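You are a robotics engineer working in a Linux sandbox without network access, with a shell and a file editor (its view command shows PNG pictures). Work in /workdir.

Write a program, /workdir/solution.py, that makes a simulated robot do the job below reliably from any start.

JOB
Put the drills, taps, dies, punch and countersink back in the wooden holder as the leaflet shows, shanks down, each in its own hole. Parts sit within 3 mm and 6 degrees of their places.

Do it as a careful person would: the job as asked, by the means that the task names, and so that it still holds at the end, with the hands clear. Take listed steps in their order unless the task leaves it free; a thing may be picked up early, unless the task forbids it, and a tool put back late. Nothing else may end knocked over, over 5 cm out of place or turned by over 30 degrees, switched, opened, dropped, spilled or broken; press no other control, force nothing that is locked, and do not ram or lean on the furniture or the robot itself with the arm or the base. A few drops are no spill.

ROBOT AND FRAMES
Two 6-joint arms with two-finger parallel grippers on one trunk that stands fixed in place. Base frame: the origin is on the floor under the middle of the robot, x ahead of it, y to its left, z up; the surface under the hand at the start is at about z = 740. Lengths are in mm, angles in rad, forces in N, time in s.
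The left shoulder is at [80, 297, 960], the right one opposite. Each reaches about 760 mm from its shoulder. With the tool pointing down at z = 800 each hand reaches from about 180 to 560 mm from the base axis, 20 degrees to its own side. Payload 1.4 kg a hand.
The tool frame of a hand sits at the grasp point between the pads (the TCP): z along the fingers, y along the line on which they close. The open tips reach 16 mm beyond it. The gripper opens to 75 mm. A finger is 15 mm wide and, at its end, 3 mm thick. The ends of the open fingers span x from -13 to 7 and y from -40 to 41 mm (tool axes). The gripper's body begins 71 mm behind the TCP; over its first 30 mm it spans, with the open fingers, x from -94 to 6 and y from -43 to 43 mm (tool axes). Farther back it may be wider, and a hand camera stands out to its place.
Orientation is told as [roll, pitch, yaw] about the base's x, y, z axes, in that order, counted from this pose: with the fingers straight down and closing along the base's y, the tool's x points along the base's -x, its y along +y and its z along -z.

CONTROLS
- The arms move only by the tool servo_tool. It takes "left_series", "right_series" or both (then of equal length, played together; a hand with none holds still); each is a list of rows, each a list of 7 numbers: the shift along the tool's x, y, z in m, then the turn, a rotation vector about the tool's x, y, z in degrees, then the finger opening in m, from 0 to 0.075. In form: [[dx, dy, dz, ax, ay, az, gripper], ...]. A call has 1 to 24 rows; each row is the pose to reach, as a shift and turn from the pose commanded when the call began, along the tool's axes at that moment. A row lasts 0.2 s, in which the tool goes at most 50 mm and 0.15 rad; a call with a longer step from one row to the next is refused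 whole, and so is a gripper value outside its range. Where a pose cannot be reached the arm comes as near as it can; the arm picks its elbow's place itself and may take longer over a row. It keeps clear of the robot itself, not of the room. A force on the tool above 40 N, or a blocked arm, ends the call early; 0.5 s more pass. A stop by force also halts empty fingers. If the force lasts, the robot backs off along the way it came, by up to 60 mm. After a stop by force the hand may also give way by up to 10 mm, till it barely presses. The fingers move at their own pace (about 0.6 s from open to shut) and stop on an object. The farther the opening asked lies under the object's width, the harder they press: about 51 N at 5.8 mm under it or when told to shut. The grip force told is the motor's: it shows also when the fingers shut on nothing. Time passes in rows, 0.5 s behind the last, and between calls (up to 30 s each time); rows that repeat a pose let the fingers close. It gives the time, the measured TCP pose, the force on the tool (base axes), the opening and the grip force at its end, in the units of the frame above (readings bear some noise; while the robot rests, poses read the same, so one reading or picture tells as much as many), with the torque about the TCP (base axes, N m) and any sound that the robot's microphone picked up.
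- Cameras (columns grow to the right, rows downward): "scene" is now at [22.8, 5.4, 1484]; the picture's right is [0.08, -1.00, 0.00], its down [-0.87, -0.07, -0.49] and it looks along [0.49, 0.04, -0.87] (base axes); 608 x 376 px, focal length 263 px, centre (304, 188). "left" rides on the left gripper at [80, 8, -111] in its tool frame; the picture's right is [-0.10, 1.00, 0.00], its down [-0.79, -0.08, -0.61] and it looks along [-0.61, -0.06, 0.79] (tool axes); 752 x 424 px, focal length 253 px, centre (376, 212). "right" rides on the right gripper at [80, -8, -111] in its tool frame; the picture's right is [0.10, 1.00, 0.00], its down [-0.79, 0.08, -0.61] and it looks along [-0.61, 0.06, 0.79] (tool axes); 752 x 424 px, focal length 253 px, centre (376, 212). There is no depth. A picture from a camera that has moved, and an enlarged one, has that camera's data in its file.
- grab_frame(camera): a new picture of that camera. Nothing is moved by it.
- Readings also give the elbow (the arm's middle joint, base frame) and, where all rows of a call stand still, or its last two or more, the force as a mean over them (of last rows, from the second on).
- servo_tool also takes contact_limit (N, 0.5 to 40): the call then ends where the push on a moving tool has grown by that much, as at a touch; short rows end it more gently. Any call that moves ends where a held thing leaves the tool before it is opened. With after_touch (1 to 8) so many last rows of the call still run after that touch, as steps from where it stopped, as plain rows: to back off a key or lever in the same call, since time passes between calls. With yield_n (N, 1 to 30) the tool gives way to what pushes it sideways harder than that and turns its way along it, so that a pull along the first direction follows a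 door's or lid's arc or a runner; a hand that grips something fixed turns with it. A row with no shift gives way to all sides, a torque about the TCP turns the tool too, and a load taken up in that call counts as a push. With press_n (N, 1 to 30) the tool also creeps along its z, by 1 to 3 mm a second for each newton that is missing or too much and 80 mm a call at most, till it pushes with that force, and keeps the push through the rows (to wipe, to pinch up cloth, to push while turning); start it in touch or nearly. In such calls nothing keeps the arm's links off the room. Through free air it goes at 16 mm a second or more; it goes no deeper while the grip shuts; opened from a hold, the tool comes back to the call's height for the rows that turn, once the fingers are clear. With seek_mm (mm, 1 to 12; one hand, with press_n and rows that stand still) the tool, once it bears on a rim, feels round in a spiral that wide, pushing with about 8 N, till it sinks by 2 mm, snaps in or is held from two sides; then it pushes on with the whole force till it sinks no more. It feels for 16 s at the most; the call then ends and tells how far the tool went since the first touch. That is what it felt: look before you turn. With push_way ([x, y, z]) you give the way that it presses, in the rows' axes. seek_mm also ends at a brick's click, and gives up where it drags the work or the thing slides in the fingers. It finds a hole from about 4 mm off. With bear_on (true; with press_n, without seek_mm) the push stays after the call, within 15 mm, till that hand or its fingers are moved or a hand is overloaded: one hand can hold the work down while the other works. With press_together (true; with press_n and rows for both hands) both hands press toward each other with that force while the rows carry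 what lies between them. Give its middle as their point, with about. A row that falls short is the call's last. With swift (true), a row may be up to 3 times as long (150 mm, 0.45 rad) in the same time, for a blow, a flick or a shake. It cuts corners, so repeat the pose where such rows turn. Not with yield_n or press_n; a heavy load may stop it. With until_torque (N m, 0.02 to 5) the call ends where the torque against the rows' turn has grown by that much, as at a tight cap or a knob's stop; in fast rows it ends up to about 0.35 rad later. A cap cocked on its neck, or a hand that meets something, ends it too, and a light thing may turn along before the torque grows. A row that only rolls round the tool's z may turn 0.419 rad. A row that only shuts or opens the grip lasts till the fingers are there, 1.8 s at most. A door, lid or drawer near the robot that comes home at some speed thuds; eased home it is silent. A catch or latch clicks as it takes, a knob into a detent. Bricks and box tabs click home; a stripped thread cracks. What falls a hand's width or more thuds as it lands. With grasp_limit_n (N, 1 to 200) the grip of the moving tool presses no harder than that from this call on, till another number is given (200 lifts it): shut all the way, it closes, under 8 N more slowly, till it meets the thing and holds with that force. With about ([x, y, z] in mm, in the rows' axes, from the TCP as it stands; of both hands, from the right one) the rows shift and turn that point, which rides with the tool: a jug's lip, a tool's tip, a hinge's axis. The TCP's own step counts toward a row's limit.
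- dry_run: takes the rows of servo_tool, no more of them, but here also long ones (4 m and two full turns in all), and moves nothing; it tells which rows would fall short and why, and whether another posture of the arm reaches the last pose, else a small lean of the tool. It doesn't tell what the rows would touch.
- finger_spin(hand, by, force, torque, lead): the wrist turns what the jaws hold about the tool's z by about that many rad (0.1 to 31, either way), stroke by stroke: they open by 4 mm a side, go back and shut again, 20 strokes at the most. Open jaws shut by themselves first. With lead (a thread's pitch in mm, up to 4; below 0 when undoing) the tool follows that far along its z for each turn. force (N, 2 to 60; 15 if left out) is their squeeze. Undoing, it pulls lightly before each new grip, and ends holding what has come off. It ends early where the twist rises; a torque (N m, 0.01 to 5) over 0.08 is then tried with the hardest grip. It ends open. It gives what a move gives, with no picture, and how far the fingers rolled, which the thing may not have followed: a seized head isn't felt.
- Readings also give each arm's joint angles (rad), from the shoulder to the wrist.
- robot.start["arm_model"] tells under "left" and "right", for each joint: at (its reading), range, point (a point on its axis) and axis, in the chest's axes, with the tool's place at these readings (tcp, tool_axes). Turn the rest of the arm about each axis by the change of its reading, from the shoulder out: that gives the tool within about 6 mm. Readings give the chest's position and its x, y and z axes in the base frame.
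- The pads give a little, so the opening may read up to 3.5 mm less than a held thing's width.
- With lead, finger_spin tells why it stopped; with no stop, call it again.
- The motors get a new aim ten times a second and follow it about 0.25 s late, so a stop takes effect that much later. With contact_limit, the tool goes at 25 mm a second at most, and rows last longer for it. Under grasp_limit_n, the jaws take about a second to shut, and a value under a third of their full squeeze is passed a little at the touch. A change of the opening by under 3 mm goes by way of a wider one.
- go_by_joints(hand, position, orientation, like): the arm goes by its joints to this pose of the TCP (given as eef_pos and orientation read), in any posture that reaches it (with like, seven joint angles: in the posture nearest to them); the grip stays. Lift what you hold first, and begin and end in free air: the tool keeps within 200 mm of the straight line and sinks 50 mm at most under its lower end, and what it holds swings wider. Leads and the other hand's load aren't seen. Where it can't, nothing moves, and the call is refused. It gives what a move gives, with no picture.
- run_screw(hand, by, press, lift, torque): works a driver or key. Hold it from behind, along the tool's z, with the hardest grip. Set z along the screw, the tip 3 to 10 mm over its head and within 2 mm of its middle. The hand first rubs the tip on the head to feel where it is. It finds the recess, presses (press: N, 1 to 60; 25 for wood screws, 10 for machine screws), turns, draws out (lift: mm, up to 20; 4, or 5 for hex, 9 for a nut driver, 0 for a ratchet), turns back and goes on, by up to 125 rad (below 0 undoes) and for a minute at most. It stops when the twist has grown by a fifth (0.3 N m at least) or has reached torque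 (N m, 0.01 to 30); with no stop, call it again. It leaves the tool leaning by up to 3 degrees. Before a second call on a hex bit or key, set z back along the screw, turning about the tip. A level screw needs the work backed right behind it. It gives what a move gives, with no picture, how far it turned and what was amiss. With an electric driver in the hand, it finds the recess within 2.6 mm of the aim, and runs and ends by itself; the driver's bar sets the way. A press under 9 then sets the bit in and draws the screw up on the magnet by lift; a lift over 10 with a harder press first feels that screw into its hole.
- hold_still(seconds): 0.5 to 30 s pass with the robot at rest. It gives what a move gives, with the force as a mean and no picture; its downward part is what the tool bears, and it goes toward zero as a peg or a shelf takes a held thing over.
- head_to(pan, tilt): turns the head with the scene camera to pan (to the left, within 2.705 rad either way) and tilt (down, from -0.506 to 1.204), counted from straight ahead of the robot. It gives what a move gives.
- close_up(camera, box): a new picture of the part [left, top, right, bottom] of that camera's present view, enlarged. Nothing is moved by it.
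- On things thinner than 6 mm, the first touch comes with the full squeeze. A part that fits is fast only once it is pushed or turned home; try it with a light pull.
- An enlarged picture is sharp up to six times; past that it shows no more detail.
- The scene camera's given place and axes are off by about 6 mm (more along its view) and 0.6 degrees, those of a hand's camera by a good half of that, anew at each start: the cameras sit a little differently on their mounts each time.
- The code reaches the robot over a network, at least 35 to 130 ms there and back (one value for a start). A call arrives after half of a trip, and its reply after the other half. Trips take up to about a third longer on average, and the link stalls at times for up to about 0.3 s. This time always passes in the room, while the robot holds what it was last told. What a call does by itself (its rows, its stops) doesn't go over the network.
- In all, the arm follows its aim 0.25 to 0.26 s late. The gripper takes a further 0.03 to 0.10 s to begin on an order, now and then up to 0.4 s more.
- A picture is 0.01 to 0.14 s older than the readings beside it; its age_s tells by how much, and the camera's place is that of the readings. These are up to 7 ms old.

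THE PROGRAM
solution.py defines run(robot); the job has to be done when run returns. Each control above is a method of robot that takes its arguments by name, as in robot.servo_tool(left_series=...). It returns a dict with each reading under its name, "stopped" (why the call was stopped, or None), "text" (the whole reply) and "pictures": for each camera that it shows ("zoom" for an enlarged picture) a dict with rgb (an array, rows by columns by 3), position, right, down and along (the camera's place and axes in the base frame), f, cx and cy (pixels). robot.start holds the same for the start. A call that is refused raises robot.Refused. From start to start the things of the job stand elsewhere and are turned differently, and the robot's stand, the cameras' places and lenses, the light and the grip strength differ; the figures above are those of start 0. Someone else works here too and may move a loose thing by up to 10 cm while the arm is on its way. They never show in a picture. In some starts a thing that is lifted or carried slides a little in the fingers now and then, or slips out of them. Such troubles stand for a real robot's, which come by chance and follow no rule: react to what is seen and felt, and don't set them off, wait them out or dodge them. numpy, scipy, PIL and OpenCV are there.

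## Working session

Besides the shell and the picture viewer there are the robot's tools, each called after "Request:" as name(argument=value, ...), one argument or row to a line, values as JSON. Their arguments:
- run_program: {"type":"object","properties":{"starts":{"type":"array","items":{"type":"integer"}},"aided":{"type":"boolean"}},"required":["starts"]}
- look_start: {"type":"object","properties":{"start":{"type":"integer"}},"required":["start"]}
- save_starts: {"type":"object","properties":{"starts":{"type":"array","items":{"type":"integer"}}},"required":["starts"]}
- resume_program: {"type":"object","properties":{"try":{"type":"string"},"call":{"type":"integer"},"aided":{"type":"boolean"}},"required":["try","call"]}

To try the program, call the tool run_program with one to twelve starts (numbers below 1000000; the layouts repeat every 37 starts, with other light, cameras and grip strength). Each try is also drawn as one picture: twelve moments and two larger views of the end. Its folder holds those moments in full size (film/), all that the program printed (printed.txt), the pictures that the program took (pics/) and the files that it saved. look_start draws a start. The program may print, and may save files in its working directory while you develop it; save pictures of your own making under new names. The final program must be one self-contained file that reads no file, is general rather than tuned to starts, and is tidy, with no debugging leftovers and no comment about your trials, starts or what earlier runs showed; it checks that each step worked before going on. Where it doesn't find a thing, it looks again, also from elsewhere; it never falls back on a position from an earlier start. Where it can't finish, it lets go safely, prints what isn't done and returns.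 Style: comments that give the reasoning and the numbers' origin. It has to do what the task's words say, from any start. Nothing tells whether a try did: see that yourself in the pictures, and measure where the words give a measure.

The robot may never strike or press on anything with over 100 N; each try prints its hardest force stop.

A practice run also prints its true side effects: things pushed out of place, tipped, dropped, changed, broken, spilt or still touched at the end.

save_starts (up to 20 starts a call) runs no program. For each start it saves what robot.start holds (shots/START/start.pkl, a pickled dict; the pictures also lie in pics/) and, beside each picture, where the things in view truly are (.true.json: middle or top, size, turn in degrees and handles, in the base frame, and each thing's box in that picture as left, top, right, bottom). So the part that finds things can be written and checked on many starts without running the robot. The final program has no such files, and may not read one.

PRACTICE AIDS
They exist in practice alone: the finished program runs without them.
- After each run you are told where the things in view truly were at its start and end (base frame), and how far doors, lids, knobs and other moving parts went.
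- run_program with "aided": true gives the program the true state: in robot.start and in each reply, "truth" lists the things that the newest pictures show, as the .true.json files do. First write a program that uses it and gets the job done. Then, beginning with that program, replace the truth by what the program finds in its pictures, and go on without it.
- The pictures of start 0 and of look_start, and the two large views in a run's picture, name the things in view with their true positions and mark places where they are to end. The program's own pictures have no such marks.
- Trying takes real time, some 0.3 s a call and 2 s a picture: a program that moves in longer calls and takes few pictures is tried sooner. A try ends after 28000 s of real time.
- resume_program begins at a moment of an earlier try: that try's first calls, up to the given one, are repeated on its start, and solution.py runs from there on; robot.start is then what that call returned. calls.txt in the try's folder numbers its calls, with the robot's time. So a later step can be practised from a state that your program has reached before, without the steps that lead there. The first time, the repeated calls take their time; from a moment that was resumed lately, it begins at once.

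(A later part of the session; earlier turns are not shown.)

```bash
cd /workdir/dev; cat src/60_moves*
```

```text
# ---------------------------------------------------------------------------------------
# Planning: how to hold a part, from where to look, and by which way to go
# ---------------------------------------------------------------------------------------

PINCH = np.array([1.5, 0.0, 12.5])      # a part's axis runs through here, between the tips
FINGER_END = np.array([(6.0, 0.0, 16.0), (-6.0, 0.0, 16.0)])    # the two corners of a tip
PICK_ROOM, RELEASE_ROOM = 15.0, 8.0     # how much wider than the part the fingers open
ARMS_APART = 25.0                       # each arm may be a centimetre off its way
FULL_SCORE = 17.0                       # of a grip with room all round; a mm less room costs one point


def grip_heights(part):
    """How high over the part's foot the fingers may end, each with its cost: over the holder when
    it is home, and on the part's thickest stretch. A low die is only started into its pocket. The
    countersink is held by its head, by less of it where it stands right against the holder."""
    if part.kind == "die":
        return [(min(0.36 * part.length, 6.0), 0)]
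    if part.kind == "countersink":
        return [(31, 0), (35.5, 6)]
    highest = {"drill": part.length - 24, "tap": part.length - 18, "punch": 48}[part.kind]
    return [(height, 0) for height in np.unique([min(highest, part.depth + 14), highest])[::-1]]


def grip_height(hold):
    """How high over the foot of a part, held at `hold`, the fingers end."""
    return carry(inverse(hold), FINGER_END)[:, 2].min()


def nominal_hold(lean, height, pinch=PINCH, beyond=None):
    """The pose in the tool's frame of a part that stands upright when the hand has that lean.
    Its axis runs through `pinch`, unless the tips are to reach `beyond` it."""
    axes, way = hand_axes(0, lean), np.sign(lean)
    ends = FINGER_END @ axes.T
    ahead = (axes @ pinch)[0] if beyond is None else way * ((way * ends[:, 0]).max() - beyond)
    return inverse(frame(axes, (-ahead, 0, height - ends[:, 2].min())))


def holds_for(part, start, goal):
    """The holds to be tried for taking the part from one pose to another, each with its cost."""
    if not lies(start):
        # At 30 degrees the hand's camera sees the foot well and the body clears the pegs.
        leans, pinches = (30, 40, 20, 50, 55, 10, 57, 60, 0, 63, 66), [(PINCH, 0)]
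        if part.kind == "die":
            # Only a corner of each tip meets a die, and shoots it forward if that is behind its
            # middle, so they reach 3 mm farther where there is room. Past 40 degrees the camera
            # would see the pocket edge on, so such a hold only serves to bring the die nearer.
            pinches = [(PINCH - (0, 0, 3), 0), (PINCH, 6)]
            leans = [lean for lean in leans if lean <= 40 or goal is None or goal[2, 3] < BENCH_Z + 5]
        return [(abs(lean - 30) / 10 + cost + extra, nominal_hold(lean, height, pinch))
                for (pinch, extra), (height, cost), lean in product(pinches, grip_heights(part), leans)]
    # Between lying and upright the hand turns by 90 degrees, and it can lean by 33 one way and by
    # 60 the other before its body or its camera meets the bench. To lay a peg down again, any
    # lean will do. A low grip is near a long drill's centre of mass.
    leans = (90, -90, 110, -110, 70, -70, 130, -130, 145, -145) if goal is None or lies(goal) else (57, 49)
    heights = sorted(height for height, cost in grip_heights(part) if not cost) + [20, 2]
    heights += [part.length - 10] * (part.kind in ("drill", "tap"))
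    return [(abs(abs(lean) - abs(leans[0])) / 15 + rank,
             nominal_hold(lean, height, beyond=min(part.radius_at(height + 9), 7)))
            for lean in leans for rank, height in enumerate(heights)]


def centred(hold):
    """The hold once the closing jaws have drawn the part into their middle plane."""
    grip = grip_height(hold) + 4
    along = unit(hold[:3, 2] * [1, 0, 1])
    foot = carry(hold, grip * UP) * [1, 0, 1] - grip * along
    return frame(turn(np.cross(hold[:3, 2], along)) @ hold[:3, :3], foot)


def holding(hold, pose):
    """The tool's pose that puts a part, held at `hold`, along the z of `pose`, with the jaws
    closing along its y."""
    along = hold[:3, 2]
    forward = unit(np.cross((0, 1, 0), along))
    axes = pose[:3, :3] @ [forward, np.cross(along, forward), along]
    return frame(axes, pose[:3, 3] - axes @ hold[:3, 3])


class Obstacles:
    """The things as they stand now, but for some. Slim parts count as points against the
    gripper's solids, and the large things as solids against its skin."""

    def __init__(self, bench, but=(), home=()):
        """The parts `home` count as put back, and so does one that has gone missing, as it may
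        have fallen into its hole."""
        large = [thing for thing in bench.things() if not isinstance(thing, Part)]
        self.large = [(inverse(thing.pose), thing.solids) for thing in large]
        skins = [part.skin + bench.home_of(part) if part in home or part.pose is None
                 else carry(part.pose, part.skin)
                 for part in bench.parts if part not in but and (part.place or part.last is not None)]
        self.points = np.vstack([np.zeros((0, 3)), *skins])

    def clearance(self, arm, pose, angles, opening, enough, laden=False):
        """The least distance of the arm from them (with its load if laden), up to `enough`."""
        bodies = [(pose, gripper_solids(round(opening)), gripper_skin(round(opening)))]
        if laden and arm.load:
            bodies.append((pose @ arm.hold, arm.load.solids, arm.load.skin))
        links = arm.balls(angles)[0][2:LINK_BALLS]
        least = min(arm.off_trunk(angles, opening, enough),
                    cdist(links, self.points).min(initial=np.inf) - LINK_RADIUS)
        for back, solids in self.large:
            for solid in solids:
                least = min(least, solid.clearance(carry(back, links), LINK_RADIUS + enough) - LINK_RADIUS)
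        for body, own_solids, skin in bodies:
            for solids, points in [(own_solids, carry(inverse(body), self.points)),
                                   *((solids, carry(back @ body, skin)) for back, solids in self.large)]:
                least = min(least, *(solid.clearance(points, enough) for solid in solids))
        return least

    def off_fingers(self, pose, gap, enough):
        """The least distance of the slim parts from the fingers alone, up to `enough`."""
        points = carry(inverse(pose), self.points)
        return min(solid.clearance(points, enough) for solid in gripper_solids(round(gap))[:10])


class Planner:
    def __init__(self, bench):
        self.bench = bench
        # After a setback the costs of the grips are shuffled by so much, so that others get a turn.
        self.whim, self.chance = 0.0, np.random.default_rng(0)

    def other(self, arm):
        return next(other for other in self.bench.arms if other is not arm)

    def apart(self, arm, angles, others=None):
        """The distance of the arm at these angles from the other one, in any of its postures."""
        other = self.other(arm)
        centres, radii = arm.balls(angles)
        balls = [other.balls(posture) for posture in others or [other.angles]]
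        return min((cdist(centres, far) - radii[:, None] - far_radii).min() for far, far_radii in balls)

    # --- grips ---

    def stance(self, arm, part, hold, rest, opening, obstacles):
        """How the arm can best put the part on the axis of the pose `rest` or take it from there,
        going straight down and up. Gives a score, which is negative if it cannot, and that pose
        spun for holding()."""
        foot = rest[:3, 3]
        # A hold that is only planned will come out a little otherwise, so it has to leave more room.
        least_room, least_clear = (0.0, 1.0) if arm.load is part and hold is arm.hold else (0.03, 2.5)
        if lies(rest):
            level = facing(foot[None], rest[:3, 2], foot - np.sign(hold[0, 2]) * UP)[0]
            spins, dislike = steps(30, 15), 0.2
        else:
            level = facing(foot[None], rest[:3, 2], arm.base)[0]
            spins, dislike = steps(70, 10), 0.05
        best = (-1.0, level)
        for spin in sorted(spins, key=abs):
            spun = level @ flat_frame(0, 0, 0, np.radians(spin))
            lowest = holding(hold, spun)
            # At a die or a lying peg the lower tip is meant to come down on the surface.
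            spared = 6 + opening / 2 * abs(lowest[2, 1]) if part.kind == "die" or lies(rest) else 0
            ceiling = score = FULL_SCORE - dislike * abs(spin)
            angles = None
            for lift in (spared, 25, 70):
                if score <= best[0]:
                    break
                pose = shifted(lowest, lift * UP)
                angles, room = arm.angles_for(pose, angles)
                clear = obstacles.clearance(arm, pose, angles, opening, 9) if room > least_room else 0
                # No other part may stand between the fingers when they shut.
                clear = min(clear, obstacles.off_fingers(pose, 2 * part.shank, 9))
                # Room of 9 mm and 0.2 rad is all that the errors of a move can use up.
                shortage = 9 - clear + 20 * max(0.2 - room, 0)
                score = min(score, ceiling - shortage if clear > least_clear else -1)
                # It is a last resort to work where the trunk hides the spot from the hand's camera.
                if any(solid.hides((pose @ arm.mount)[:3, 3], foot[None], 8)[0] for solid in arm.trunk):
                    score = min(score, 0.5)
            if score > best[0]:
                best = (score, spun)
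        return best

    def grip(self, part, start, goal, home=(), least=-30.0):
        """The best arm, pose of its tool and opening to take the part from the pose `start` to `goal`
        (or just up), with the parts `home` put back. None if there is none that scores over `least`."""
        obstacles, width = Obstacles(self.bench, [part], home), 2 * part.radius
        best = (least, None)
        arms = sorted(self.bench.arms, key=lambda arm: norm(start[:3, 3] - arm.base))
        for room, arm in product((PICK_ROOM, RELEASE_ROOM), arms):
            # An arm that reaches far across leaves the other one no room to watch.
            crossing = max(0, -start[1, 3] * np.sign(arm.base[1]) - 40) / 30
            for cost, hold in holds_for(part, start, goal):
                cost += crossing + 1.5 * (PICK_ROOM - room) + self.whim * self.chance.random()
                needed = max(best[0] + cost, 0)
                if needed >= FULL_SCORE:
                    continue
                score, spun = self.stance(arm, part, hold, start, width + room, obstacles)
                if score > needed and goal is not None:
                    score = min(score, self.stance(arm, part, hold, goal, width + RELEASE_ROOM, obstacles)[0])
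                if score > needed:
                    best = (score - cost, (arm, holding(hold, spun), width + room))
        return best[1]

    def layouts(self, part, like):
        """Poses in which the part can be put on the bench, well clear of its edge and all else,
        lying if it lies in the pose `like`: the nearest to that first."""
        bench, room = self.bench, part.length / 2 if lies(like) else part.radius
        spots = bench.free_spots(25, max(room + 12, 45), but=part)
        in_front = carry(inverse(bench.holder.pose), spots)[:, 0] < 30
        spots = spots[in_front & bench.surroundings.on_bench(spots, room + 28)]
        for spot in sorted(spots, key=lambda spot: norm(spot - like[:3, 3]))[::2]:
            rests = spot[None], UP
            if lies(like):
                rests = lying(bench, part, spot[None], np.arange(8) * np.pi / 4)
            yield from facing(*rests, spot + (-1, 0, 1000))

    def staging(self, part, home=()):
        """A grip that takes the part to a pose on the bench from which it can be put back with
        ease once the parts `home` are, and that pose. None if there is none."""
        goal = frame(None, self.bench.home_of(part))
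        if self.grip(part, part.pose, None):
            for rest in self.layouts(part, part.pose):
                grip = self.grip(part, rest, goal, home, least=8) and self.grip(part, part.pose, rest)
                if grip:
                    return grip, rest
        return None

    # --- looking ---

    def viewpoint(self, arm, points, distance, slant, across=None):
        """A pose from which the arm's camera sees the points, as nearly as can be from that
        distance and that many degrees off the vertical, and not along the heading `across`."""
        target, obstacles = points.mean(axis=0), Obstacles(self.bench)
        options = lattice(distance * np.array([1, 1.2, 1.45]), (15, 30, 45, 55, 65), steps(45, 15))
        costs = options[:, 0] / 80 + np.abs(options[:, 1] - slant) / 15 + np.abs(options[:, 2]) / 25
        for far, lean, swing in options[np.argsort(costs)]:
            heading = arm.heading_to(target) + swing
            eye = target - far * hand_axes(heading, lean)[:, 2]
            axes = hand_axes(heading, lean - 20)        # the fingers begin 28 degrees off the tool's z
            pose = frame(axes, eye - axes @ arm.mount[:3, 3])
            angles, room = arm.angles_for(pose)
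            # That high, the fingers also clear the tallest drill if it has not been found yet.
            if (room > 0.1 and pose[2, 3] > BENCH_Z + 140 and self.apart(arm, angles) > ARMS_APART + 15
                    and self.sees(arm, pose, points, across)
                    and obstacles.clearance(arm, pose, angles, 60, 25) >= 25):
                return pose
        return None

    def sees(self, arm, pose, points, across=None):
        """Whether the arm's camera, with the tool at pose, has the points in clear view. To add
        to a view along the heading `across`, it has to look from the side, and not too steeply."""
        eye = (pose @ arm.mount)[:3, 3]
        sight = points.mean(axis=0) - eye
        x, y, z = unit(sight) @ pose[:3, :3]
        aside = across is None or (abs(np.sin(bearing(sight) - np.radians(across))) > 0.6
                                   and sight[2] > -0.8 * norm(sight))
        # That is the stretch of the picture between its upper edge and the fingers.
        return (aside and norm(sight) < 470 and 0.15 < -x / z < 0.48 and abs(y / z) < 0.5
                and self.bench.in_sight(eye, points, [arm, self.other(arm).load]).all())

    # --- ways ---

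    @staticmethod
    def raised(arm, pose, level):
        """Straight above the pose, as near to that height as the arm reaches without stretching."""
        elbow = min(0.65, arm.angles_for(pose)[0][2] - 0.2)
        for lift in np.arange(max(level - pose[2, 3], 0), 0, -12):
            angles, room = arm.angles_for(shifted(pose, lift * UP))
            if room > 0.02 and angles[2] > elbow:
                return shifted(pose, lift * UP)
        return pose

    def route(self, arm, goal, opening, shy):
        """Corners of a way to goal: straight up, across, and straight down; also the postures
        along it. It keeps off the other arm if shy. None if there is no way."""
        start, obstacles = arm.pose(), Obstacles(self.bench, [arm.load])
        least = min(ARMS_APART / 2, self.apart(arm, arm.angles) - 8) if shy else -np.inf
        # Wide margins come first, then low ways, then those that bend toward or from the arm's base.
        for margin, rise, pull in lattice((16, 8, 3), np.arange(0, 200, 24), (0, 60, -60, 130)):
            level = min(start[2, 3], goal[2, 3]) + rise
            first, last = self.raised(arm, start, level), self.raised(arm, goal, level)
            # The shortest turn may pass a stop of the wrist, so the way is laid out by the joints.
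            ends = arm.angles_for(first, arm.angles)[0], arm.angles_for(last)[0]
            corners = [first, *(arm.pose_at(angles) for angles in np.linspace(*ends, 5)[1:-1]), last]
            for corner, height in zip(corners[1:-1], np.linspace(first[2, 3], last[2, 3], 5)[1:]):
                corner[:3, 3] += pull * unit((arm.base - corner[:3, 3]) * [1, 1, 0])
                corner[2, 3] = max(height, level)
            # Straight above a grip or a viewpoint there is no less room than at it.
            legs = [(pose, False) for pose in poses_along([start, first], 40)]
            legs += [(pose, True) for pose in (first, *poses_along(corners, 16))]
            legs += [(pose, False) for pose in poses_along([last, goal], 40)]
            postures = [arm.angles]
            for pose, across in legs:
                angles, room = arm.angles_for(pose, postures[-1])
                if (room < 0 or self.apart(arm, angles) < least
                        or across and obstacles.clearance(arm, pose, angles, opening, margin, True) < margin):
                    break
                postures.append(angles)
            else:
                return corners, postures
        return None

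    def try_travel(self, arm, goal, opening=None, onward=(), shy=False):
        """Take the tool to goal; False if there is no way. Unless this arm is shy, an idle other
        arm makes way, also for the poses `onward`."""
        opening = arm.opening if opening is None else opening
        widest, shy = max(opening, arm.gap), shy or self.other(arm).load is not None
        route = self.route(arm, goal, widest, shy)
        if route and not shy:
            postures = route[1] + [arm.angles_for(pose, route[1][-1])[0] for pose in onward]
            if min(self.apart(arm, angles) for angles in postures) < ARMS_APART:
                self.make_way(self.other(arm), postures)
                route = self.route(arm, goal, widest, shy=True)
        if route:
            self.follow(arm, route[0], goal, opening)
        return bool(route)

    def travel(self, arm, goal, opening=None, onward=()):
        if not self.try_travel(arm, goal, opening, onward):
            raise Setback("there is no free way")

    def follow(self, arm, corners, goal, opening):
        """Each leg is a move of its own, so that no corner is cut."""
        if corners[0][2, 3] - arm.pose()[2, 3] > 3:
            self.move(arm, corners[0])
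        self.move(arm, *corners[1:], opening=opening)
        if corners[-1][2, 3] - goal[2, 3] > 3:
            self.move(arm, goal)

    def make_way(self, arm, postures=None):
        """Draw the arm back to its own side, clear of the other arm, or of those postures of it."""
        obstacles = Obstacles(self.bench)
        for height, reach, swing in lattice((220, 170), (270, 220), (-15, 5, 25, 50)):
            heading = swing * np.sign(arm.base[1])
            spot = arm.base + turn([0, 0, np.radians(heading)]) @ (reach, 0, 0)
            goal = frame(hand_axes(heading, 5), (*spot[:2], BENCH_Z + height))
            angles, room = arm.angles_for(goal)
            if (room > 0 and self.apart(arm, angles, postures) > ARMS_APART + 10
                    and obstacles.clearance(arm, goal, angles, arm.gap, 16) >= 16):
                route = self.route(arm, goal, arm.gap, shy=True)
                if route:
                    return self.follow(arm, route[0], goal, arm.opening)

    @staticmethod
    def move(arm, *targets, **options):
        if not arm.move(*targets, **options):
            raise Setback(f"the {arm.side} arm was stopped: {arm.stopped}")
```

```bash
cd /workdir/dev; cat src/50_bench*
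```

```text
# ---------------------------------------------------------------------------------------
# The bench: where everything is, kept up to date from pictures
# ---------------------------------------------------------------------------------------

def peaks(poses, scores, count, apart):
    """The best poses, at least `apart` mm from each other, with their scores."""
    scores, found = scores.copy(), []
    for _ in range(count):
        best = np.argmax(scores)
        found.append((scores[best], poses[best]))
        scores[np.linalg.norm(poses[:, :2, 3] - poses[best, :2, 3], axis=1) < apart] = -np.inf
    return found


def poses_round(pose, half, step, yaws=(0.0,), pivot=(0, 0, 0)):
    """Poses shifted on the level by up to `half` and turned by `yaws` (degrees) about pivot."""
    grid = lattice(steps(half, step), steps(half, step), [0], np.radians(yaws))
    return pose @ flat_frames(grid[:, :3] + pivot, grid[:, 3]) @ frame(None, -np.asarray(pivot))


def aim_camera(view, edges, width, turns, rolls=(0.0,), advances=(0.0,)):
    """Turn the view's camera, and shift it toward the edges (base frame), to where they suit."""
    toward = unit(edges.points.mean(axis=0) - view.eye)
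    side = unit(np.cross(toward, view.camera[:3, 1]))
    grid = lattice(turns, turns, rolls, advances)
    moves = np.tile(np.eye(4), (len(grid), 1, 1))
    moves[:, :3, :3] = Rotation.from_rotvec(grid[:, :3] @ [side, np.cross(toward, side), toward]).as_matrix()
    moves[:, :3, 3] = view.eye - moves[:, :3, :3] @ view.eye + grid[:, 3:] * toward
    view.camera = inverse(moves[np.argmax(scan(view, edges, moves, width))]) @ view.camera


def fit_arm(arm, view, models, poses, spread, first, guess):
    """fit_edges() for an arm's error and a step of the last of the things at these poses."""
    def place(values):
        camera = arm.camera(values[:9])
        return [inverse(pose) @ camera for pose in (*poses[:-1], nudged(poses[-1], values[9:]))]

    return fit_edges([(view, edges) for edges in models], place, np.r_[arm.error, np.zeros(6)],
                     np.linalg.inv(spread), first, guess)


class Bench:
    """The base frame is pinned to the holder, which is screwed down: once it is found, each
    picture of it corrects an arm, and the other things are placed from there."""

    def __init__(self, robot):
        self.robot = robot
        self.arms = [Arm(robot, "left"), Arm(robot, "right")]
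        self.parts = make_parts()
        self.holder, self.rack = Holder(self.parts), Rack(self.parts)
        self.leaflet, self.surroundings = Leaflet(), Surroundings()

    def things(self):
        """All whose pose is known."""
        self.surroundings.pose = self.holder.pose
        for arm in self.arms:
            if arm.load:
                arm.load.pose = arm.pose() @ arm.hold
        everything = (self.surroundings, self.leaflet, self.holder, self.rack, *self.parts)
        return [thing for thing in everything if thing.pose is not None]

    def seat_of(self, part):
        """The mouth of the part's hole."""
        return carry(self.holder.pose, part.seat)

    def home_of(self, part):
        """Where the part's foot belongs."""
        return self.seat_of(part) - part.depth * UP

    def surface(self, points):
        """The height of what is under the points: the bench, the holder, the rack or a die."""
        heights = np.zeros(points.shape[:-1])
        for thing in (self.holder, self.rack)[:1 if self.rack.pose is None else 2]:
            x, y, _ = np.moveaxis(carry(inverse(thing.pose), points), -1, 0)
            for solid in thing.solids:
                (back, right, _), (ahead, left, top) = solid.low, solid.high
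                heights[(x > back) & (x < ahead) & (y > right) & (y < left)] = top
        for die in (part for part in self.parts if part.kind == "die"):
            discs = [self.home_of(die)] + ([] if die.pose is None else [carry(die.pose, die.length * UP)])
            for x, y, z in discs:
                heights[np.hypot(points[..., 0] - x, points[..., 1] - y) < die.radius] = z - BENCH_Z
        return BENCH_Z + heights

    # --- what stands in the way ---

    def in_sight(self, eye, points, but=()):
        """Which points are hidden from the eye by no thing or gripper but those named, nor by
        the trunk."""
        bodies = [(thing.pose, thing.solids, 0.5) for thing in self.things()[1:] if thing not in but]
        bodies.append((np.eye(4), self.arms[0].trunk, 0.0))
        for arm in self.arms:
            if arm not in but:
                own = norm(arm.camera()[:3, 3] - eye) < 30      # a camera's housing is behind it
                bodies.append((arm.pose(), gripper_solids(round(arm.gap))[:11 if own else None], 1.5))
        free = np.ones(len(points), bool)
        for pose, solids, margin in bodies:
            back = inverse(pose)
            for solid in solids:
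                free &= ~solid.hides(carry(back, eye), carry(back, points), margin)
        return free

    def visible(self, view, thing, pose=None, marks=False):
        """The thing's edges that the view should show, in the thing's frame."""
        pose = thing.pose if pose is None else pose
        edges = (thing.marks if marks else thing.edges)(carry(inverse(pose), view.eye))
        edges = edges.only(view.shows(view.project(carry(pose, edges.points))))
        return edges.only(self.in_sight(view.eye, carry(pose, edges.points), [thing]))

    def shown(self, view, thing, pose):
        """The share of the thing's edges that the view should show."""
        whole = thing.edges(carry(inverse(pose), view.eye))
        return self.visible(view, thing, pose).weight.sum() / whole.weight.sum()

    # --- looking ---

    def look(self, arm, at=None, zoom=1):
        """Take a picture with the arm's camera and correct the arm by what it shows."""
        view = arm.picture(at, zoom)
        view.anchors = self.orient(arm, view)
        if not view.anchors and self.orient(arm, view, lost=True):
            view.anchors = self.orient(arm, view)
        return view

    def orient(self, arm, view, lost=False):
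        """Fit the arm's error to the holder and the rack; gives those that were recognised.
        If the arm is lost, the search is wide and goes by the holder alone."""
        view.camera, spread = arm.camera(), arm.spread
        rim = self.holder.outline().placed(self.holder.pose)
        whole = view.shows(view.project(rim.points)).mean() > 0.4
        if lost:
            self.cover_grippers(view)
            spread = spread + FIRST_SPREAD
        if lost and whole:
            aim_camera(view, rim, 9, steps(0.16, 0.02), steps(0.09, 0.03))
        known = [self.holder] if lost or self.rack.pose is None else [self.holder, self.rack]
        # What is within 70 mm of the lens shifts by more pixels than the search below spans.
        seen = [(thing, self.visible(view, thing)) for thing in known]
        seen = [(thing, edges.only(cdist(carry(thing.pose, edges.points), [view.eye])[:, 0] > 70))
                for thing, edges in seen]
        seen = [(thing, edges) for thing, edges in seen if len(edges) >= 30]
        if not seen:
            view.camera = arm.camera()
            return []
        anchors, models = zip(*seen)
        both = Edges([edges.placed(thing.pose).rows for thing, edges in seen]).thinned(160)
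        if lost:
            # From near by, the search stays under half of the way from one column to the next.
            turns = steps(0.03, 0.01) if whole else steps(20, 2) / norm(both.points.mean(axis=0) - view.eye)
            aim_camera(view, both, 3.5, turns, steps(0.03, 0.015), steps(30, 10))
        else:
            aim_camera(view, both, 2.5, steps(0.036, 0.006))
        values, spread, shares = fit_arm(
            arm, view, models, [thing.pose for thing in anchors],
            block_diag(spread, self.rack.spread if self.rack in anchors else doubt(0.01)), 6 if lost else 4,
            [inverse(thing.pose) @ view.camera for thing in anchors])
        trace("orient", arm.side, lost, [len(m) for m in models], shares, offset(arm.pose(), arm.pose(values[:9])), values[9:11])
        # A true fit meets 0.7 of the edges or more; a wide search finds false ones that meet 0.55.
        # The rack may have been moved, so it cannot vouch for a fit that fails on much of the holder.
        refuted = anchors[0] is self.holder and len(models[0]) > 100 and shares[0] < 0.3
        needed = 0.64 if lost else 0.45
        anchors = [thing for thing, share in zip(anchors, shares) if share > needed and not refuted]
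        if anchors:
            arm.error, arm.spread = values[:9], spread[:9, :9]
        if self.rack in anchors:
            self.rack.put(nudged(self.rack.pose, values[9:]))
            self.rack.spread = spread[9:, 9:] + doubt(0.3, yaw=0.002)
        view.camera = arm.camera()
        return anchors

    def cover_grippers(self, view):
        for arm in self.arms:
            own = norm(arm.camera()[:3, 3] - view.eye) < 30
            for corners in gripper_blocks(arm.gap)[:11 if own else None]:
                view.cover(carry(arm.pose(), corners.reshape(-1, 3)))

    def measure(self, views, thing, pose, spread, first=4, above=-1.0, slack=0.0):
        """Fit a thing, thought to be at pose, to views whose cameras are known (to `slack` mm),
        leaving out what is lower on it than `above`. Gives its new pose and covariance, the share of
        its visible edges that were met in each view of it, and the share that is visible at best."""
        sightings = [(view, self.visible(view, thing, pose)) for view in views]
        sightings = [(view, edges.only(edges.points[:, 2] > above)) for view, edges in sightings]
        sightings = [(view, edges) for view, edges in sightings if len(edges) >= 8]
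        if not sightings:
            return pose, spread, [0.0], 0.0
        spread = block_diag(spread, *[np.eye(3) * slack ** 2] * (len(sightings) if slack else 0))

        def place(values):
            shifts = values[6:].reshape(-1, 3) if slack else np.zeros((len(sightings), 3))
            return [inverse(nudged(pose, values[:6])) @ shifted(view.camera, shift)
                    for (view, _), shift in zip(sightings, shifts)]

        prior = np.linalg.inv(spread)
        step, spread, shares = fit_edges(sightings, place, np.zeros(len(prior)), prior, first)
        shown = max(self.shown(view, thing, pose) for view, _ in sightings)
        return nudged(pose, step[:6]), spread[:6, :6], shares, shown

    # --- finding ---

    def holder_candidates(self, view):
        """Likely poses of the holder with their scores: within the arms' reach, its front
        toward the robot."""
        yaws = np.radians(steps(72, 4))
        grid = lattice(np.arange(250, 751, 8), np.arange(-150, 501, 8), [BENCH_Z], yaws)
        poses = flat_frames(grid[:, :3], grid[:, 3])
        middle = ((HOLDER_FRONT + HOLDER_BACK) / 2, (HOLDER_LEFT + HOLDER_RIGHT) / 2, 0)
        found = []
        for _, pose in peaks(poses, scan(view, self.holder.outline(), poses, 9), 5, 25):
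            near = poses_round(pose, 24, 3, steps(8, 1), middle)
            edges = self.holder.edges(carry(inverse(pose), view.eye)).thinned(200)
            found += peaks(near, scan(view, edges, near, 3.5), 1, 0)
        return found

    def find_leaflet(self, view):
        """It stands behind the holder, about square to it. All views so far count; until they
        show it, it is taken to stand as near as it can."""
        grid = lattice(np.arange(55, 160, 4), np.arange(-220, 20, 4), [0], np.radians(steps(10, 1)))
        poses = self.holder.pose @ flat_frames(grid[:, :3], grid[:, 3])
        self.leaflet.votes = self.leaflet.votes + scan(view, self.leaflet.edges(None), poses, 5)
        score, pose = peaks(poses, self.leaflet.votes, 1, 0)[0]
        trace("leaflet", score, carry(inverse(self.holder.pose), pose[:3, 3]))
        nearest = self.holder.pose @ frame(None, (HOLDER_BACK, -100, 0))
        self.leaflet.pose = pose if score > 0.4 else nearest

    def find_rack(self, view):
        """Search the bench to the left of the holder, or round the rack's last place."""
        rack, last = self.rack, self.rack.pose
        if last is None:
            poses = poses_round(self.holder.pose @ frame(None, (-50, 190, 0)), 170, 5, steps(90, 3))
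        else:
            poses = poses_round(last, 130, 5, steps(45, 3))
        found = []
        for _, rough in peaks(poses, scan(view, rack.marks(None), poses, 4), 4, 12):
            near = poses_round(rough, 6, 1.5, steps(3, 1))
            rough = near[np.argmax(scan(view, rack.marks(None), near, 2))]
            # Its outline looks alike from both ends; the parts in it tell them apart.
            for flip in (0, np.pi)[:2 if last is None else 1]:
                rack.put(rough @ flat_frame(0, 0, 0, flip))
                pose, spread, (share,), shown = self.measure([view], rack, rack.pose, doubt(4, yaw=0.03))
                rack.put(pose)
                standing = [self.measure([view], part, part.pose, doubt(0.7), first=2)[2:]
                            for part in rack.parts if part.place == "rack"]
                filled = sum(met[0] * seen for met, seen in standing) / 9       # it holds nine parts
                found.append((share + filled, share, shown, pose, spread))
        trace("rack", *[np.array(f[:3]) for f in found])
        _, share, shown, pose, spread = max(found, key=lambda entry: entry[0] * min(entry[2], 0.4))
        good = share > 0.55 and shown > 0.3
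        rack.put(pose if good else last)
        if good:
            rack.spread = spread + doubt(1, yaw=0.005)
        return good

    def free_spots(self, step, margin, but=None):
        """A grid over our part of the bench, without what lies within `margin` of a thing."""
        ahead = np.arange(BENCH_FRONT + 5, BENCH_BACK, step)
        spots = carry(self.holder.pose, lattice(ahead, np.arange(BENCH_RIGHT, BENCH_LEFT, step), [0]))
        for thing in self.things()[1:]:
            if thing is not but and getattr(thing, "place", "loose") == "loose":
                local = carry(inverse(thing.pose), spots + 2 * UP)
                for solid in thing.solids:
                    free = (local @ solid.normals.T + solid.levels).max(axis=1) > margin
                    local, spots = local[free], spots[free]
        return spots

    def examine(self, arm, view, part, rough, level):
        """Fit a part, which is off from its rough pose by some `level` mm, to a view.
        Gives the share of its edges that were met (zero if it is not this part), its pose, and
        the arm's error and covariance that go with that."""
        sight = unit(rough[:3, 3] - view.eye)
        side = unit(np.cross(sight, view.camera[:3, 1]))
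        shifts = lattice(steps(20, 1), steps(20, 1), steps(20, 4)) @ [side, np.cross(sight, side), sight]
        spread = doubt(level, 1)[:3, :3] + arm.doubt_at(rough[:3, 3])
        costs = np.sum(shifts @ np.linalg.inv(spread) * shifts, axis=1)
        within = costs < 12     # three and a half standard deviations
        poses, costs = flat_frames(shifts[within], 0) @ rough, costs[within]
        marks = self.visible(view, part, rough, marks=True)
        guess = poses[np.argmax(scan(view, marks, poses, 1.5) - 0.012 * costs)]
        shifts = lattice(steps(1.5, 0.5), steps(1.5, 0.5)) @ [side, np.cross(sight, side)]
        poses = flat_frames(shifts, 0) @ guess
        guess = poses[np.argmax(scan(view, marks, poses, 0.6) - 0.02 * np.linalg.norm(shifts, axis=1))]
        edges = self.visible(view, part, guess)
        shown = self.shown(view, part, guess)
        if shown < 0.3:
            return 0.0, rough, arm.error, arm.spread
        freedom = doubt(level, 1, 0.02, 0.04) if tilt(rough) > 0.5 else doubt(level)
        values, spread, shares = fit_arm(arm, view, [edges], [rough], block_diag(arm.spread, freedom), 2,
                                         [inverse(guess) @ view.camera])
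        pose = nudged(rough, values[9:])
        seeming = view.camera @ inverse(arm.camera(values[:9])) @ pose
        trace("examine", part.name, carry(inverse(self.holder.pose), pose[:3, 3]), seeming[:3, 3] - pose[:3, 3], np.array([shares[0], shown]))
        self.seen = seeming  # trace
        share = shares[0] * min(1, 2 * shown) * part.looks_right(view, seeming)
        return share, pose, values[:9], spread[:9, :9]

    def find_standing(self, arm, view):
        """Look for missing dies and the countersink, and check each likely spot enlarged."""
        spots = self.free_spots(3, 4)
        spots = spots[view.shows(view.project(spots)) & (np.linalg.norm(spots - view.eye, axis=1) < 600)]
        poses = flat_frames(spots, bearing(spots - view.eye))       # the eye lies toward their -x
        missing = [part for part in self.parts if not part.racked and part.place is None and len(spots)]
        likely = []
        for part in missing:
            marks = part.marks(np.array([-600.0, 0, 1000]))     # as seen from 30 degrees off the vertical
            likely += peaks(poses, scan(view, marks, poses, 2.5), 5, 15)
        checked = []
        for score, rough in sorted(likely, key=lambda entry: -entry[0]):
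            if missing and score > 0.3 and all(norm(rough[:3, 3] - spot) > 14 for spot in checked):
                trace("likely", score, carry(inverse(self.holder.pose), rough[:3, 3]))
                close = arm.picture(rough[:3, 3] + 15 * UP, 6)
                rough = frame(None, rough[:3, 3])
                fits = [(*self.examine(arm, close, part, rough, 5)[:2], part) for part in missing]
                share, pose, part = max(fits, key=lambda entry: entry[0])
                checked.append((pose if share > 0.6 else rough)[:3, 3])
                if share > 0.6:
                    part.place, part.pose = "loose", pose
                    missing.remove(part)

    def take_stock(self, arm, view):
        """Look in a plain view for all that is missing."""
        self.cover_grippers(view)
        self.find_leaflet(view)
        if self.rack.pose is None:
            pegs = [part for part in self.parts if part.racked and part.place is None]
            for part in pegs:
                part.place = "rack"
            if not self.find_rack(view):
                for part in pegs:
                    part.place = None
        self.find_standing(arm, view)
```

```bash
cd /workdir/dev; cat src/30_things*
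```

```text
# ---------------------------------------------------------------------------------------
# The things of the job, measured in enlarged pictures. Heights count from the bench.
# ---------------------------------------------------------------------------------------

BENCH_Z = 740.0

# The holder's frame: origin under the M8 tap's hole, x toward the leaflet, y to the left.
COLUMNS = (0.0, -46.0, -98.0, -156.0, -210.0)
DRILL_ROW, TAP_ROW, DIE_ROW = 42.0, 0.0, -48.0
UPPER_TIER, LOWER_TIER = 31.0, 19.0
HOLDER_LEFT, HOLDER_RIGHT = 25.8, -233.9
HOLDER_FRONT, HOLDER_STEP, HOLDER_BACK = -86.0, -20.0, 61.7
BENCH_FRONT, BENCH_BACK, BENCH_LEFT = -233.0, 230.0, 270.0
BENCH_RIGHT = -485.0                        # beyond it lie the neighbour's things
CHAMFER = 1.1                               # at the mouth of every hole and pocket
BORE_PLAY, POCKET_PLAY = 0.72, 1.47         # on the diameter
BORE_FLOOR, POCKET_FLOOR = 8.0, 14.0
LABELS = (                                  # x, y, height, size along x, size along y
    *((25.3, y, UPPER_TIER, 9.3, 20.1) for y in COLUMNS[:4]),
    *((-78.2, y, LOWER_TIER, 12.2, 30.1) for y in COLUMNS[:4]),
    (25.3, COLUMNS[4], UPPER_TIER, 9.3, 32.2), (-12.8, COLUMNS[4], UPPER_TIER, 9.3, 22.2))

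# The wash rack's frame: origin under its middle, x along it. Each of its holes is bored for
# one shank, so a part's hole belongs to the rack's shape.
RACK_LENGTH, RACK_WIDTH = 216.0, 80.0
RACK_TOP, RACK_FLOOR, RACK_PLAY = 25.0, 5.0, 1.6

# The leaflet's frame: origin in the middle of its lower edge. It leans back by 15 degrees.
LEAFLET_WIDTH, LEAFLET_HEIGHT, LEAFLET_LEAN, LEAFLET_DEPTH = 420.0, 295.0, 79.0, 121.0

# A finger's sections in the tool's axes: z, how far it reaches toward -x, its thickness.
FINGER = ((16, -6, 3), (0, -23, 7), (-25, -49, 12), (-48, -80, 21), (-55, -98, 24), (-68, -98, 24))
FINGER_BACK = 6.5                           # the straight edge that faces the camera

EDGE_ON = 0.11      # seen under this angle (rad), the two sides of a label lie two pixels apart


def block(x, y, z):
    """The 2 x 2 x 2 corners of a box (or one layer of them)."""
    return np.array([[[(a, b, c) for b in y] for a in x] for c in z], float)


def gripper_blocks(gap):
    """The gripper as convex blocks: ten of the fingers, then the body, its two motors, the
    camera and its stalk."""
    blocks = [np.concatenate([block((reach, FINGER_BACK), (s * gap / 2, s * (gap / 2 + thick)), (z,))
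                              for z, reach, thick in FINGER[i:i + 2]])
              for i in range(len(FINGER) - 1) for s in (-1, 1)]
    camera = [[[(x, y, z) for y in (-24, 24)] for x, z in pair]
              for pair in (((86, -111), (100, -129)), ((69, -124), (82, -142)))]
    return blocks + [block((-100, 6), (-43, 43), (-62, -92)), block((-77, -17), (-30, 30), (-92, -200)),
                     block((-130, -77), (-30, 30), (-130, -190)), np.array(camera, float),
                     block((-17, 70), (-14, 14), (-118, -134))]


@lru_cache(maxsize=None)
def gripper_solids(gap):
    return [Solid(corners) for corners in gripper_blocks(gap)]


@lru_cache(maxsize=None)
def gripper_skin(gap):
    """Points on the gripper's surface, closest at the fingers' ends."""
    points = []
    for index, corners in enumerate(gripper_blocks(gap)):
        spacing = 5 if index < 4 else 12
        inner = True
        for axis in range(3):
            low, high = np.split(corners, 2, axis)
            count = 2 + int(np.linalg.norm(high - low, axis=-1).max() / spacing)
            share = np.linspace(0, 1, count).reshape([-1 if a == axis else 1 for a in range(4)])
            corners = low + share * (high - low)
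            inner = inner & (share > 0) & (share < 1)
        points.append(corners[~inner[..., 0]])
    return np.vstack(points)


def finger_edges(gap):
    """The ends of the open fingers as their own camera sees them, in the tool's frame."""
    rows = []
    for s in (-1, 1):
        inner, out, dark = s * (gap / 2 + 0.1), np.array([0, s, 0]), (LIGHT, -1)
        rows += [line_edge((6, inner, 16), (6, inner + 2.6 * s, 16), (0, 0, -1), dark, 0.4),
                 line_edge((6, inner + 2.7 * s, 16), (6, inner + 5.5 * s, 0), -out, dark, 1),
                 line_edge((6, inner, 16.4), (-4.5, inner, 16.4), out, dark, 1),
                 line_edge((-6.5, inner, 15), (-15.5, inner, 5), out, dark, 1)]
    return Edges(rows)


def top_rim(left, right, front, back, height, eye, against, sides="fblr", spacing=6.0):
    """The rim of a block's top. Where it hides the side under it, it stands against the
    background in the sense `against`; elsewhere the top is the brighter face."""
    rows = []
    for side, start, end, inward in (("f", (front, left), (front, right), (1, 0, 0)),
                                     ("b", (back, left), (back, right), (-1, 0, 0)),
                                     ("l", (front, left), (back, left), (0, -1, 0)),
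                                     ("r", (front, right), (back, right), (0, 1, 0))):
        if side in sides:
            hidden = (eye[:2] - start) @ inward[:2] > 0
            rim = line_edge((*start, height), (*end, height), inward, against if hidden else ANY, spacing)
            if not hidden:
                rim[elevation(rim, eye) > EDGE_ON, 9:11] = LIGHT, 1
            rows.append(rim[elevation(rim, eye) > EDGE_ON / 4] if hidden else rim)
    return rows


def elevation(rows, eye):
    """The sine of the angle over the level from which the eye sees each of these edge points."""
    return unit(eye - rows[:, :3])[:, 2]


def uprights(corners, eye):
    """The two upright edges of a block that stand against the background. They take the place
    of the marks on its top when those are seen edge on."""
    low, high = corners.min(axis=0), corners.max(axis=0)
    rows = []
    for x, y in product((0, 1), repeat=2):
        corner = np.array([(low, high)[x][0], (low, high)[y][1], 0])
        faces = (eye - corner)[:2] * [2 * x - 1, 2 * y - 1] > 0
        if faces[0] != faces[1]:
            inward = (0, 1 - 2 * y, 0) if faces[0] else (1 - 2 * x, 0, 0)
            edge = line_edge(corner + low[2] * UP, corner + high[2] * UP, inward, ANY, 1.5)
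            rows.append(edge[elevation(edge, eye) < 3 * EDGE_ON])
    return rows


def doubt(level, height=0.01, tilt=1e-4, yaw=1e-4):
    """The covariance of a step for nudged(), from standard deviations in mm and rad."""
    return np.diag([level, level, height, tilt, tilt, yaw]) ** 2


class Thing:
    """Something with a pose (None while unknown), that pose's covariance, convex solids, and
    edges(eye), which gives what shows from an eye in its own frame."""
    pose = None
    spread = None
    solids = ()

    def marks(self, eye):
        """The edges by which scan() tells it from other things."""
        return self.edges(eye)


class Surroundings(Thing):
    """What lies round the holder, in its frame: the bench, the wall with the door's frame to the
    left, the wall behind, and on the right the neighbour's parts and leaflet."""
    solids = [Solid(block(*box)) for box in (
        ((-400, 400), (-900, 600), (-100, 0)), ((-700, 400), (330, 600), (0, 800)),
        ((BENCH_BACK, 400), (-900, 600), (0, 800)), ((BENCH_FRONT, 400), (-900, BENCH_RIGHT), (0, 42)),
        ((70, 400), (-900, -500), (0, 300)))]

    def on_bench(self, points, margin):
        """Which points are over our part of the bench, by that margin."""
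        x, y, _ = carry(inverse(self.pose), points).T
        return np.min([x - BENCH_FRONT, BENCH_BACK - x, y - BENCH_RIGHT, BENCH_LEFT - y], axis=0) > margin


class Leaflet(Thing):
    solids = [Solid([(x, y, z) for y in (-LEAFLET_WIDTH / 2, LEAFLET_WIDTH / 2)
                     for x, z in ((0, 0), (LEAFLET_LEAN, LEAFLET_HEIGHT), (LEAFLET_DEPTH, 0))])]
    votes = 0.0     # for each pose that it may have, summed over the pictures

    def edges(self, eye):
        """Its face's rim: brighter than the wall, and warmer than the bench."""
        top, half = np.array([LEAFLET_LEAN, 0, LEAFLET_HEIGHT]), np.array([0, LEAFLET_WIDTH / 2, 0])
        rows = [line_edge(-half, half, unit(top), (WARM, 1), 12),
                line_edge(top - half, top + half, -unit(top), (LIGHT, 1), 12)]
        rows += [line_edge(s * half + 0.2 * top, s * half + top, (0, -s, 0), (LIGHT, 1), 6) for s in (-1, 1)]
        return Edges(rows)


class Holder(Thing):
    def __init__(self, parts):
        self.parts = parts
        width = (HOLDER_RIGHT, HOLDER_LEFT)
        self.solids = [Solid(block((HOLDER_STEP, HOLDER_BACK), width, (0, UPPER_TIER))),
                       Solid(block((HOLDER_FRONT, HOLDER_STEP), width, (0, LOWER_TIER)))]

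    def edges(self, eye):
        rows = []
        for x, y, z, deep, wide in LABELS:
            for s in (-1, 1):
                rows += [line_edge((x + s * deep / 2, y - wide / 2, z), (x + s * deep / 2, y + wide / 2, z),
                                   (-s, 0, 0), (BLUE, 1)),
                         line_edge((x - deep / 2, y + s * wide / 2, z), (x + deep / 2, y + s * wide / 2, z),
                                   (0, -s, 0), (BLUE, 1))]
        for part in self.parts:
            if part.place != "seat":
                play, count = (POCKET_PLAY, 24) if part.kind == "die" else (BORE_PLAY, 16)
                rows.append(circle_edge(part.seat - CHAMFER * UP, part.shank + play / 2, (LIGHT, -1), count))
        rows = [mark[elevation(mark, eye) > EDGE_ON] for mark in rows]
        sides = (HOLDER_LEFT, HOLDER_RIGHT)
        rows += top_rim(*sides, HOLDER_STEP, HOLDER_BACK, UPPER_TIER, eye, (WARM, 1))
        rows += top_rim(*sides, HOLDER_FRONT, HOLDER_STEP, LOWER_TIER, eye, (WARM, 1), "flr")
        for front, heights in ((HOLDER_FRONT, (0, LOWER_TIER)), (HOLDER_STEP, (LOWER_TIER, UPPER_TIER))):
            rows += uprights(block((front, HOLDER_BACK), sides, heights).reshape(-1, 3), eye)
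        return Edges(rows)

    @staticmethod
    def outline():
        """For a first, coarse search: wood inside its rim and none outside, from any side."""
        above = np.array([-30.0, -100.0, 500.0])
        return Edges(top_rim(HOLDER_LEFT, HOLDER_RIGHT, HOLDER_FRONT, HOLDER_BACK, LOWER_TIER, above,
                             (WARM, 1), spacing=18))


class Rack(Thing):
    def __init__(self, parts):
        self.parts = [part for part in parts if part.slot is not None]
        self.solids = [Solid(block(np.array([-0.5, 0.5]) * RACK_LENGTH, np.array([-0.5, 0.5]) * RACK_WIDTH,
                                   (0, RACK_TOP)))]

    def put(self, pose):
        """Note its pose, and with it that of the parts in it."""
        self.pose = pose
        for part in self.parts:
            if part.place == "rack":
                part.pose = None if pose is None else pose @ frame(None, part.slot)

    def edges(self, eye):
        rows = top_rim(RACK_WIDTH / 2, -RACK_WIDTH / 2, -RACK_LENGTH / 2, RACK_LENGTH / 2, RACK_TOP,
                       eye, ANY, spacing=4.0)
        for part in self.parts:
            mouth = part.slot + (RACK_TOP - RACK_FLOOR) * UP
            rim = circle_edge(mouth, part.shank + RACK_PLAY / 2, (LIGHT, -1), 12)
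            rim = rim[elevation(rim, eye) > EDGE_ON]
            rows.append(rim[(rim[:, :3] - mouth) @ (eye - mouth) > 0] if part.place == "rack" else rim)
        return Edges(rows + uprights(self.solids[0].corners, eye))

    def marks(self, eye):
        """Its top is warmer in colour than the bench, and its holes are dark."""
        above = np.array([0.0, 0.0, 500.0])
        rows = top_rim(RACK_WIDTH / 2, -RACK_WIDTH / 2, -RACK_LENGTH / 2, RACK_LENGTH / 2, RACK_TOP,
                       above, (WARM, 1), spacing=16)
        rows += [circle_edge(part.slot + (RACK_TOP - RACK_FLOOR) * UP, 5.0, (LIGHT, -1), 4)
                 for part in self.parts]
        return Edges(rows)


class Part(Thing):
    """A round part, in a frame with the origin in the middle of its foot and z along it.
    outline lists (height, radius); up to the height `plain` it is a smooth cylinder. seat is
    the mouth of its hole in the holder's frame, slot its foot's place in the rack's."""

    def __init__(self, name, kind, outline, plain, row, column, slot=None):
        self.name, self.kind, self.plain = name, kind, plain
        self.outline = np.array(outline, float)
        self.length, self.radius = self.outline[-1, 0], self.outline[:, 1].max()
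        self.shank = self.outline[0, 1]
        self.seat = np.array([row, COLUMNS[column], LOWER_TIER if kind == "die" else UPPER_TIER])
        self.depth = self.seat[2] - (POCKET_FLOOR if kind == "die" else BORE_FLOOR)
        self.slot = None if slot is None else np.array([*slot, RACK_FLOOR])
        self.racked = kind not in ("die", "countersink")      # where it is at first
        self.place = None       # "rack", "loose", "hand", "seat", or None while it is missing
        self.last = None        # where its middle was when it went missing
        self.solids = [Solid(self.rings(self.outline[i:i + 2, 0])) for i in range(len(outline) - 1)
                       if self.outline[i + 1, 0] - self.outline[i, 0] > 1]
        self.skin = self.rings(np.unique(np.r_[self.outline[:, 0], np.arange(0, self.length, 6)]))
        if kind == "die":       # it is wide enough for a finger to come down inside its rim
            self.skin = np.vstack([self.skin, *(circle_edge(self.length * UP, radius, ANY, int(radius + 4))[:, :3]
                                                for radius in np.arange(self.radius, 0, -6))])

    def middle(self, pose):
        return carry(pose, self.length / 2 * UP)

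    def forget(self):
        """It is not where it was thought to be."""
        self.last, self.place, self.pose = self.middle(self.pose), None, None

    def radius_at(self, height):
        return np.interp(height, *self.outline.T)

    def rings(self, heights):
        angles = np.arange(12) * np.pi / 6
        return np.array([(self.radius_at(h) * np.cos(a), self.radius_at(h) * np.sin(a), h)
                         for h in heights for a in angles])

    def edges(self, eye):
        """Its outline as seen from the eye, and the whole rim of a die's face."""
        side = np.cross(UP, unit(eye * [1, 1, 0]))
        # Drills are nearly black, but a held one may stand against its own shadow on the leaflet.
        sense = (LIGHT, -1) if self.kind == "drill" and self.place != "hand" else ANY
        heights = np.unique(np.r_[self.outline[:, 0], self.plain])
        rows = [line_edge(*(h * UP + s * self.radius_at(h) * side for h in ends), -s * side, sense, 1.5)
                for ends in zip(heights, heights[1:]) if ends[1] - ends[0] > 3 for s in (-1, 1)]
        faces = np.diff(np.vstack([(0, 0), self.outline, (self.length, 0)]), axis=0)
        for (height, radius), *pair in zip(self.outline, faces, faces[1:]):
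            if height and self.kind == "die":
                rows.append(circle_edge((height - 0.3) * UP, radius - 0.25, sense, 48))     # chamfered
            elif not height or radius == self.radius:
                # A rim stands against the background where just one of its two faces shows.
                rim = circle_edge(height * UP, radius, sense, 48 if radius > 8 else 24)
                sight = eye - rim[:, :3]
                inward = np.sum(sight * rim[:, 6:9], 1)
                lower, upper = (rise * inward + flare * sight[:, 2] < 0 for rise, flare in pair)
                rim[:, 8] = np.sign(pair[1][0] - pair[0][0])
                rows.append(rim[lower != upper])
        rows = np.vstack(rows)
        rows = rows[~np.any([solid.hides(eye, rows[:, :3], -0.5) for solid in self.solids], axis=0)]
        across = unit(np.cross(rows[:, :3] - eye, rows[:, 3:6]))
        rows[:, 6:9] = across * np.sign(np.sum(across * rows[:, 6:9], 1))[:, None]
        if self.kind in ("drill", "tap"):
            rows[rows[:, 2] > self.plain, 11] = 0.15    # flutes and threads make a ragged edge
        return self.painted(rows)

    def painted(self, rows):
        """The punch is red up to its taper, which tells it from its own shadow."""
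        if self.kind == "punch":
            rows[rows[:, 2] < self.plain, 9:11] = RED, 1
        return Edges([rows])

    def profile(self, eye):
        """Its edges, and for a tap, whose bright shank mirrors the background and so hardly shows,
        also lines along the shank on which no thread must be found."""
        rows = [self.edges(eye).rows]
        if self.kind == "tap":
            for swing in (-0.6, 0, 0.6):
                face = self.shank * turn(swing * UP) @ unit(eye * [1, 1, 0])
                low, high = face + (self.plain - 18) * UP, face + (self.plain - 1) * UP
                rows.append(line_edge(low, high, 0.8 * UP, ANY, 1.2, weight=-1))
        return Edges(rows)

    def marks(self, eye):
        """A die may be darker or brighter than the bench, but its cut-out is dark. The
        countersink is gold."""
        rows = self.edges(eye).thinned(36).rows
        if self.kind == "die":
            return Edges([rows, circle_edge(self.length * UP, 0.55 * self.radius, (LIGHT, -1), 12)])
        if self.kind == "countersink":
            rows[:, 9:11] = WARM, 1
        return Edges([rows])

    def warmth(self, view, poses):
        """How much redder than blue its middle half looks at each pose, for its brightness."""
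        heights = np.array([[0.25], [0.5], [0.7]]) * self.length
        pixels = view.project(poses[:, None, :3, 3] + heights * poses[:, None, :3, 2])
        across, down = np.clip(pixels + 0.5, 0, view.size - 1).astype(int).T
        colours = view.channels[down, across].mean(axis=0)
        return colours[:, WARM] / (colours[:, LIGHT] + 20)

    def flanks(self, sunk):
        """Its sides and ends from its -x side and somewhat above, with its foot `sunk` in a hole."""
        sense = (LIGHT, -1) if self.kind == "drill" else ANY
        heights = np.linspace(sunk + 4, self.length - 4, 9)
        rows = [edge_rows(np.c_[0 * heights, s * self.radius_at(heights), heights], UP, (0, -s, 0), sense, 1)
                for s in (-1, 1)]
        for height, s in ((self.length - 1, -1), (0, 1))[:1 if sunk else 2]:
            end = (-0.5 * s * self.radius_at(height), 0, height)
            rows.append(edge_rows(np.array([end] * 3), (0, 1, 0), (s, 0, 1.4 * s), sense, 1))
        return self.painted(np.vstack(rows))

    def roughness(self, view, pose, shows):
        """How much more the brightness changes along its flutes or thread than along the same
        stretch from its other end, as a logarithm. shows(points) tells which can be seen."""
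        pose = facing(pose[None, :3, 3], pose[:3, 2], view.eye)[0]
        lag = 0.7 if self.kind == "tap" else 0.6 * self.radius     # half a thread's or a flute's width
        cutting = np.arange(max(self.plain, self.length / 2) + 2, self.length - 5, 0.3)
        heights, swings = lattice(cutting, steps(0.6, 0.3)).T
        changes = []
        for stretch in (heights, self.length - lag - heights):
            points = carry(pose, np.c_[-self.shank * np.cos(swings), self.shank * np.sin(swings), stretch])
            points = points[shows(points)]
            if len(points) < 0.3 * len(heights):
                return 0.0
            pairs = np.array([points, points + lag * pose[:3, 2]])
            lower, upper = view.sample(view.project(pairs))[..., LIGHT]
            changes.append(np.median(np.abs(upper - lower) / (upper + lower + 40)) + 0.004)
        return np.log(changes[0] / changes[1])

    def off_colour(self, view, poses):
        """Which of the poses do not have its colour: red or gold, else that of steel. The bounds
        lie between the warmth of steel, even where it mirrors the wood, and that of the paint."""
        if self.kind == "die":
            return 0.0
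        warmth = self.warmth(view, poses)
        return warmth < 0.45 if self.kind in ("punch", "countersink") else warmth > 0.38

    def looks_right(self, view, pose):
        """Whether what has this part's outline at pose also has its cut-out, or its colour."""
        def colours(height, radii):
            points = np.vstack([circle_edge(height * UP, r * self.radius, ANY, 24)[:, :3] for r in radii])
            return view.sample(view.project(carry(pose, points))[None])[0]

        if self.kind == "die":
            if unit(view.eye - carry(pose, self.length * UP)) @ pose[:3, 2] < 0.12:
                return True     # its face is seen edge on
            face, middle = colours(self.length, (0.75, 0.85)), colours(self.length, (0.25, 0.35, 0.45, 0.55))
            trace("die", np.percentile(middle[:, LIGHT], 15) / np.median(face[:, LIGHT]))
            return np.percentile(middle[:, LIGHT], 15) < 0.75 * np.median(face[:, LIGHT])
        head = np.median(colours(self.plain + 6, (0.3, 0.6)), axis=0)
        trace("gold", head[WARM] / head[LIGHT])
        return self.kind != "countersink" or head[WARM] > 0.6 * head[LIGHT]


def make_parts():
    """The parts in the order of the leaflet's steps."""
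    def drill(column, width, length, slot):
        outline = [(0, width / 2), (length - 0.3 * width, width / 2), (length, 0.5)]
        return Part(f"{width} mm drill", "drill", outline, 0.4 * length, DRILL_ROW, column, slot)

    def tap(column, width, shank, neck, length, slot):
        outline = [(0, shank / 2), (neck, shank / 2), (neck + 0.1, width / 2), (length, width / 2)]
        return Part(f"M{width} tap", "tap", outline, neck, TAP_ROW, column, slot)

    def die(column, thread, width, height):
        outline = [(0, width / 2), (height, width / 2)]
        return Part(f"M{thread} die", "die", outline, height, DIE_ROW, column)

    return [drill(3, 14, 107, (-88, 21)), drill(2, 10.2, 89, (88, 21)),
            drill(1, 8.5, 79, (-44, -21)), drill(0, 6.8, 74, (44, -21)),
            Part("punch", "punch", [(0, 5), (63, 5), (89, 1)], 63, DRILL_ROW, 4, (0, 21)),
            tap(3, 16, 12, 41, 80, (0, -21)), tap(2, 12, 9, 45, 75, (88, -21)),
            tap(1, 10, 7, 45, 70, (44, 21)), tap(0, 8, 6, 34, 56, (-44, 21)),
            Part("countersink", "countersink", [(0, 5), (35.5, 5), (38, 10), (44, 10), (54, 1)],
                 35.5, TAP_ROW, 4, (-88, -21)),
            die(3, 16, 45, 18), die(2, 12, 38, 14), die(1, 10, 30, 11), die(0, 8, 25, 9)]
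```

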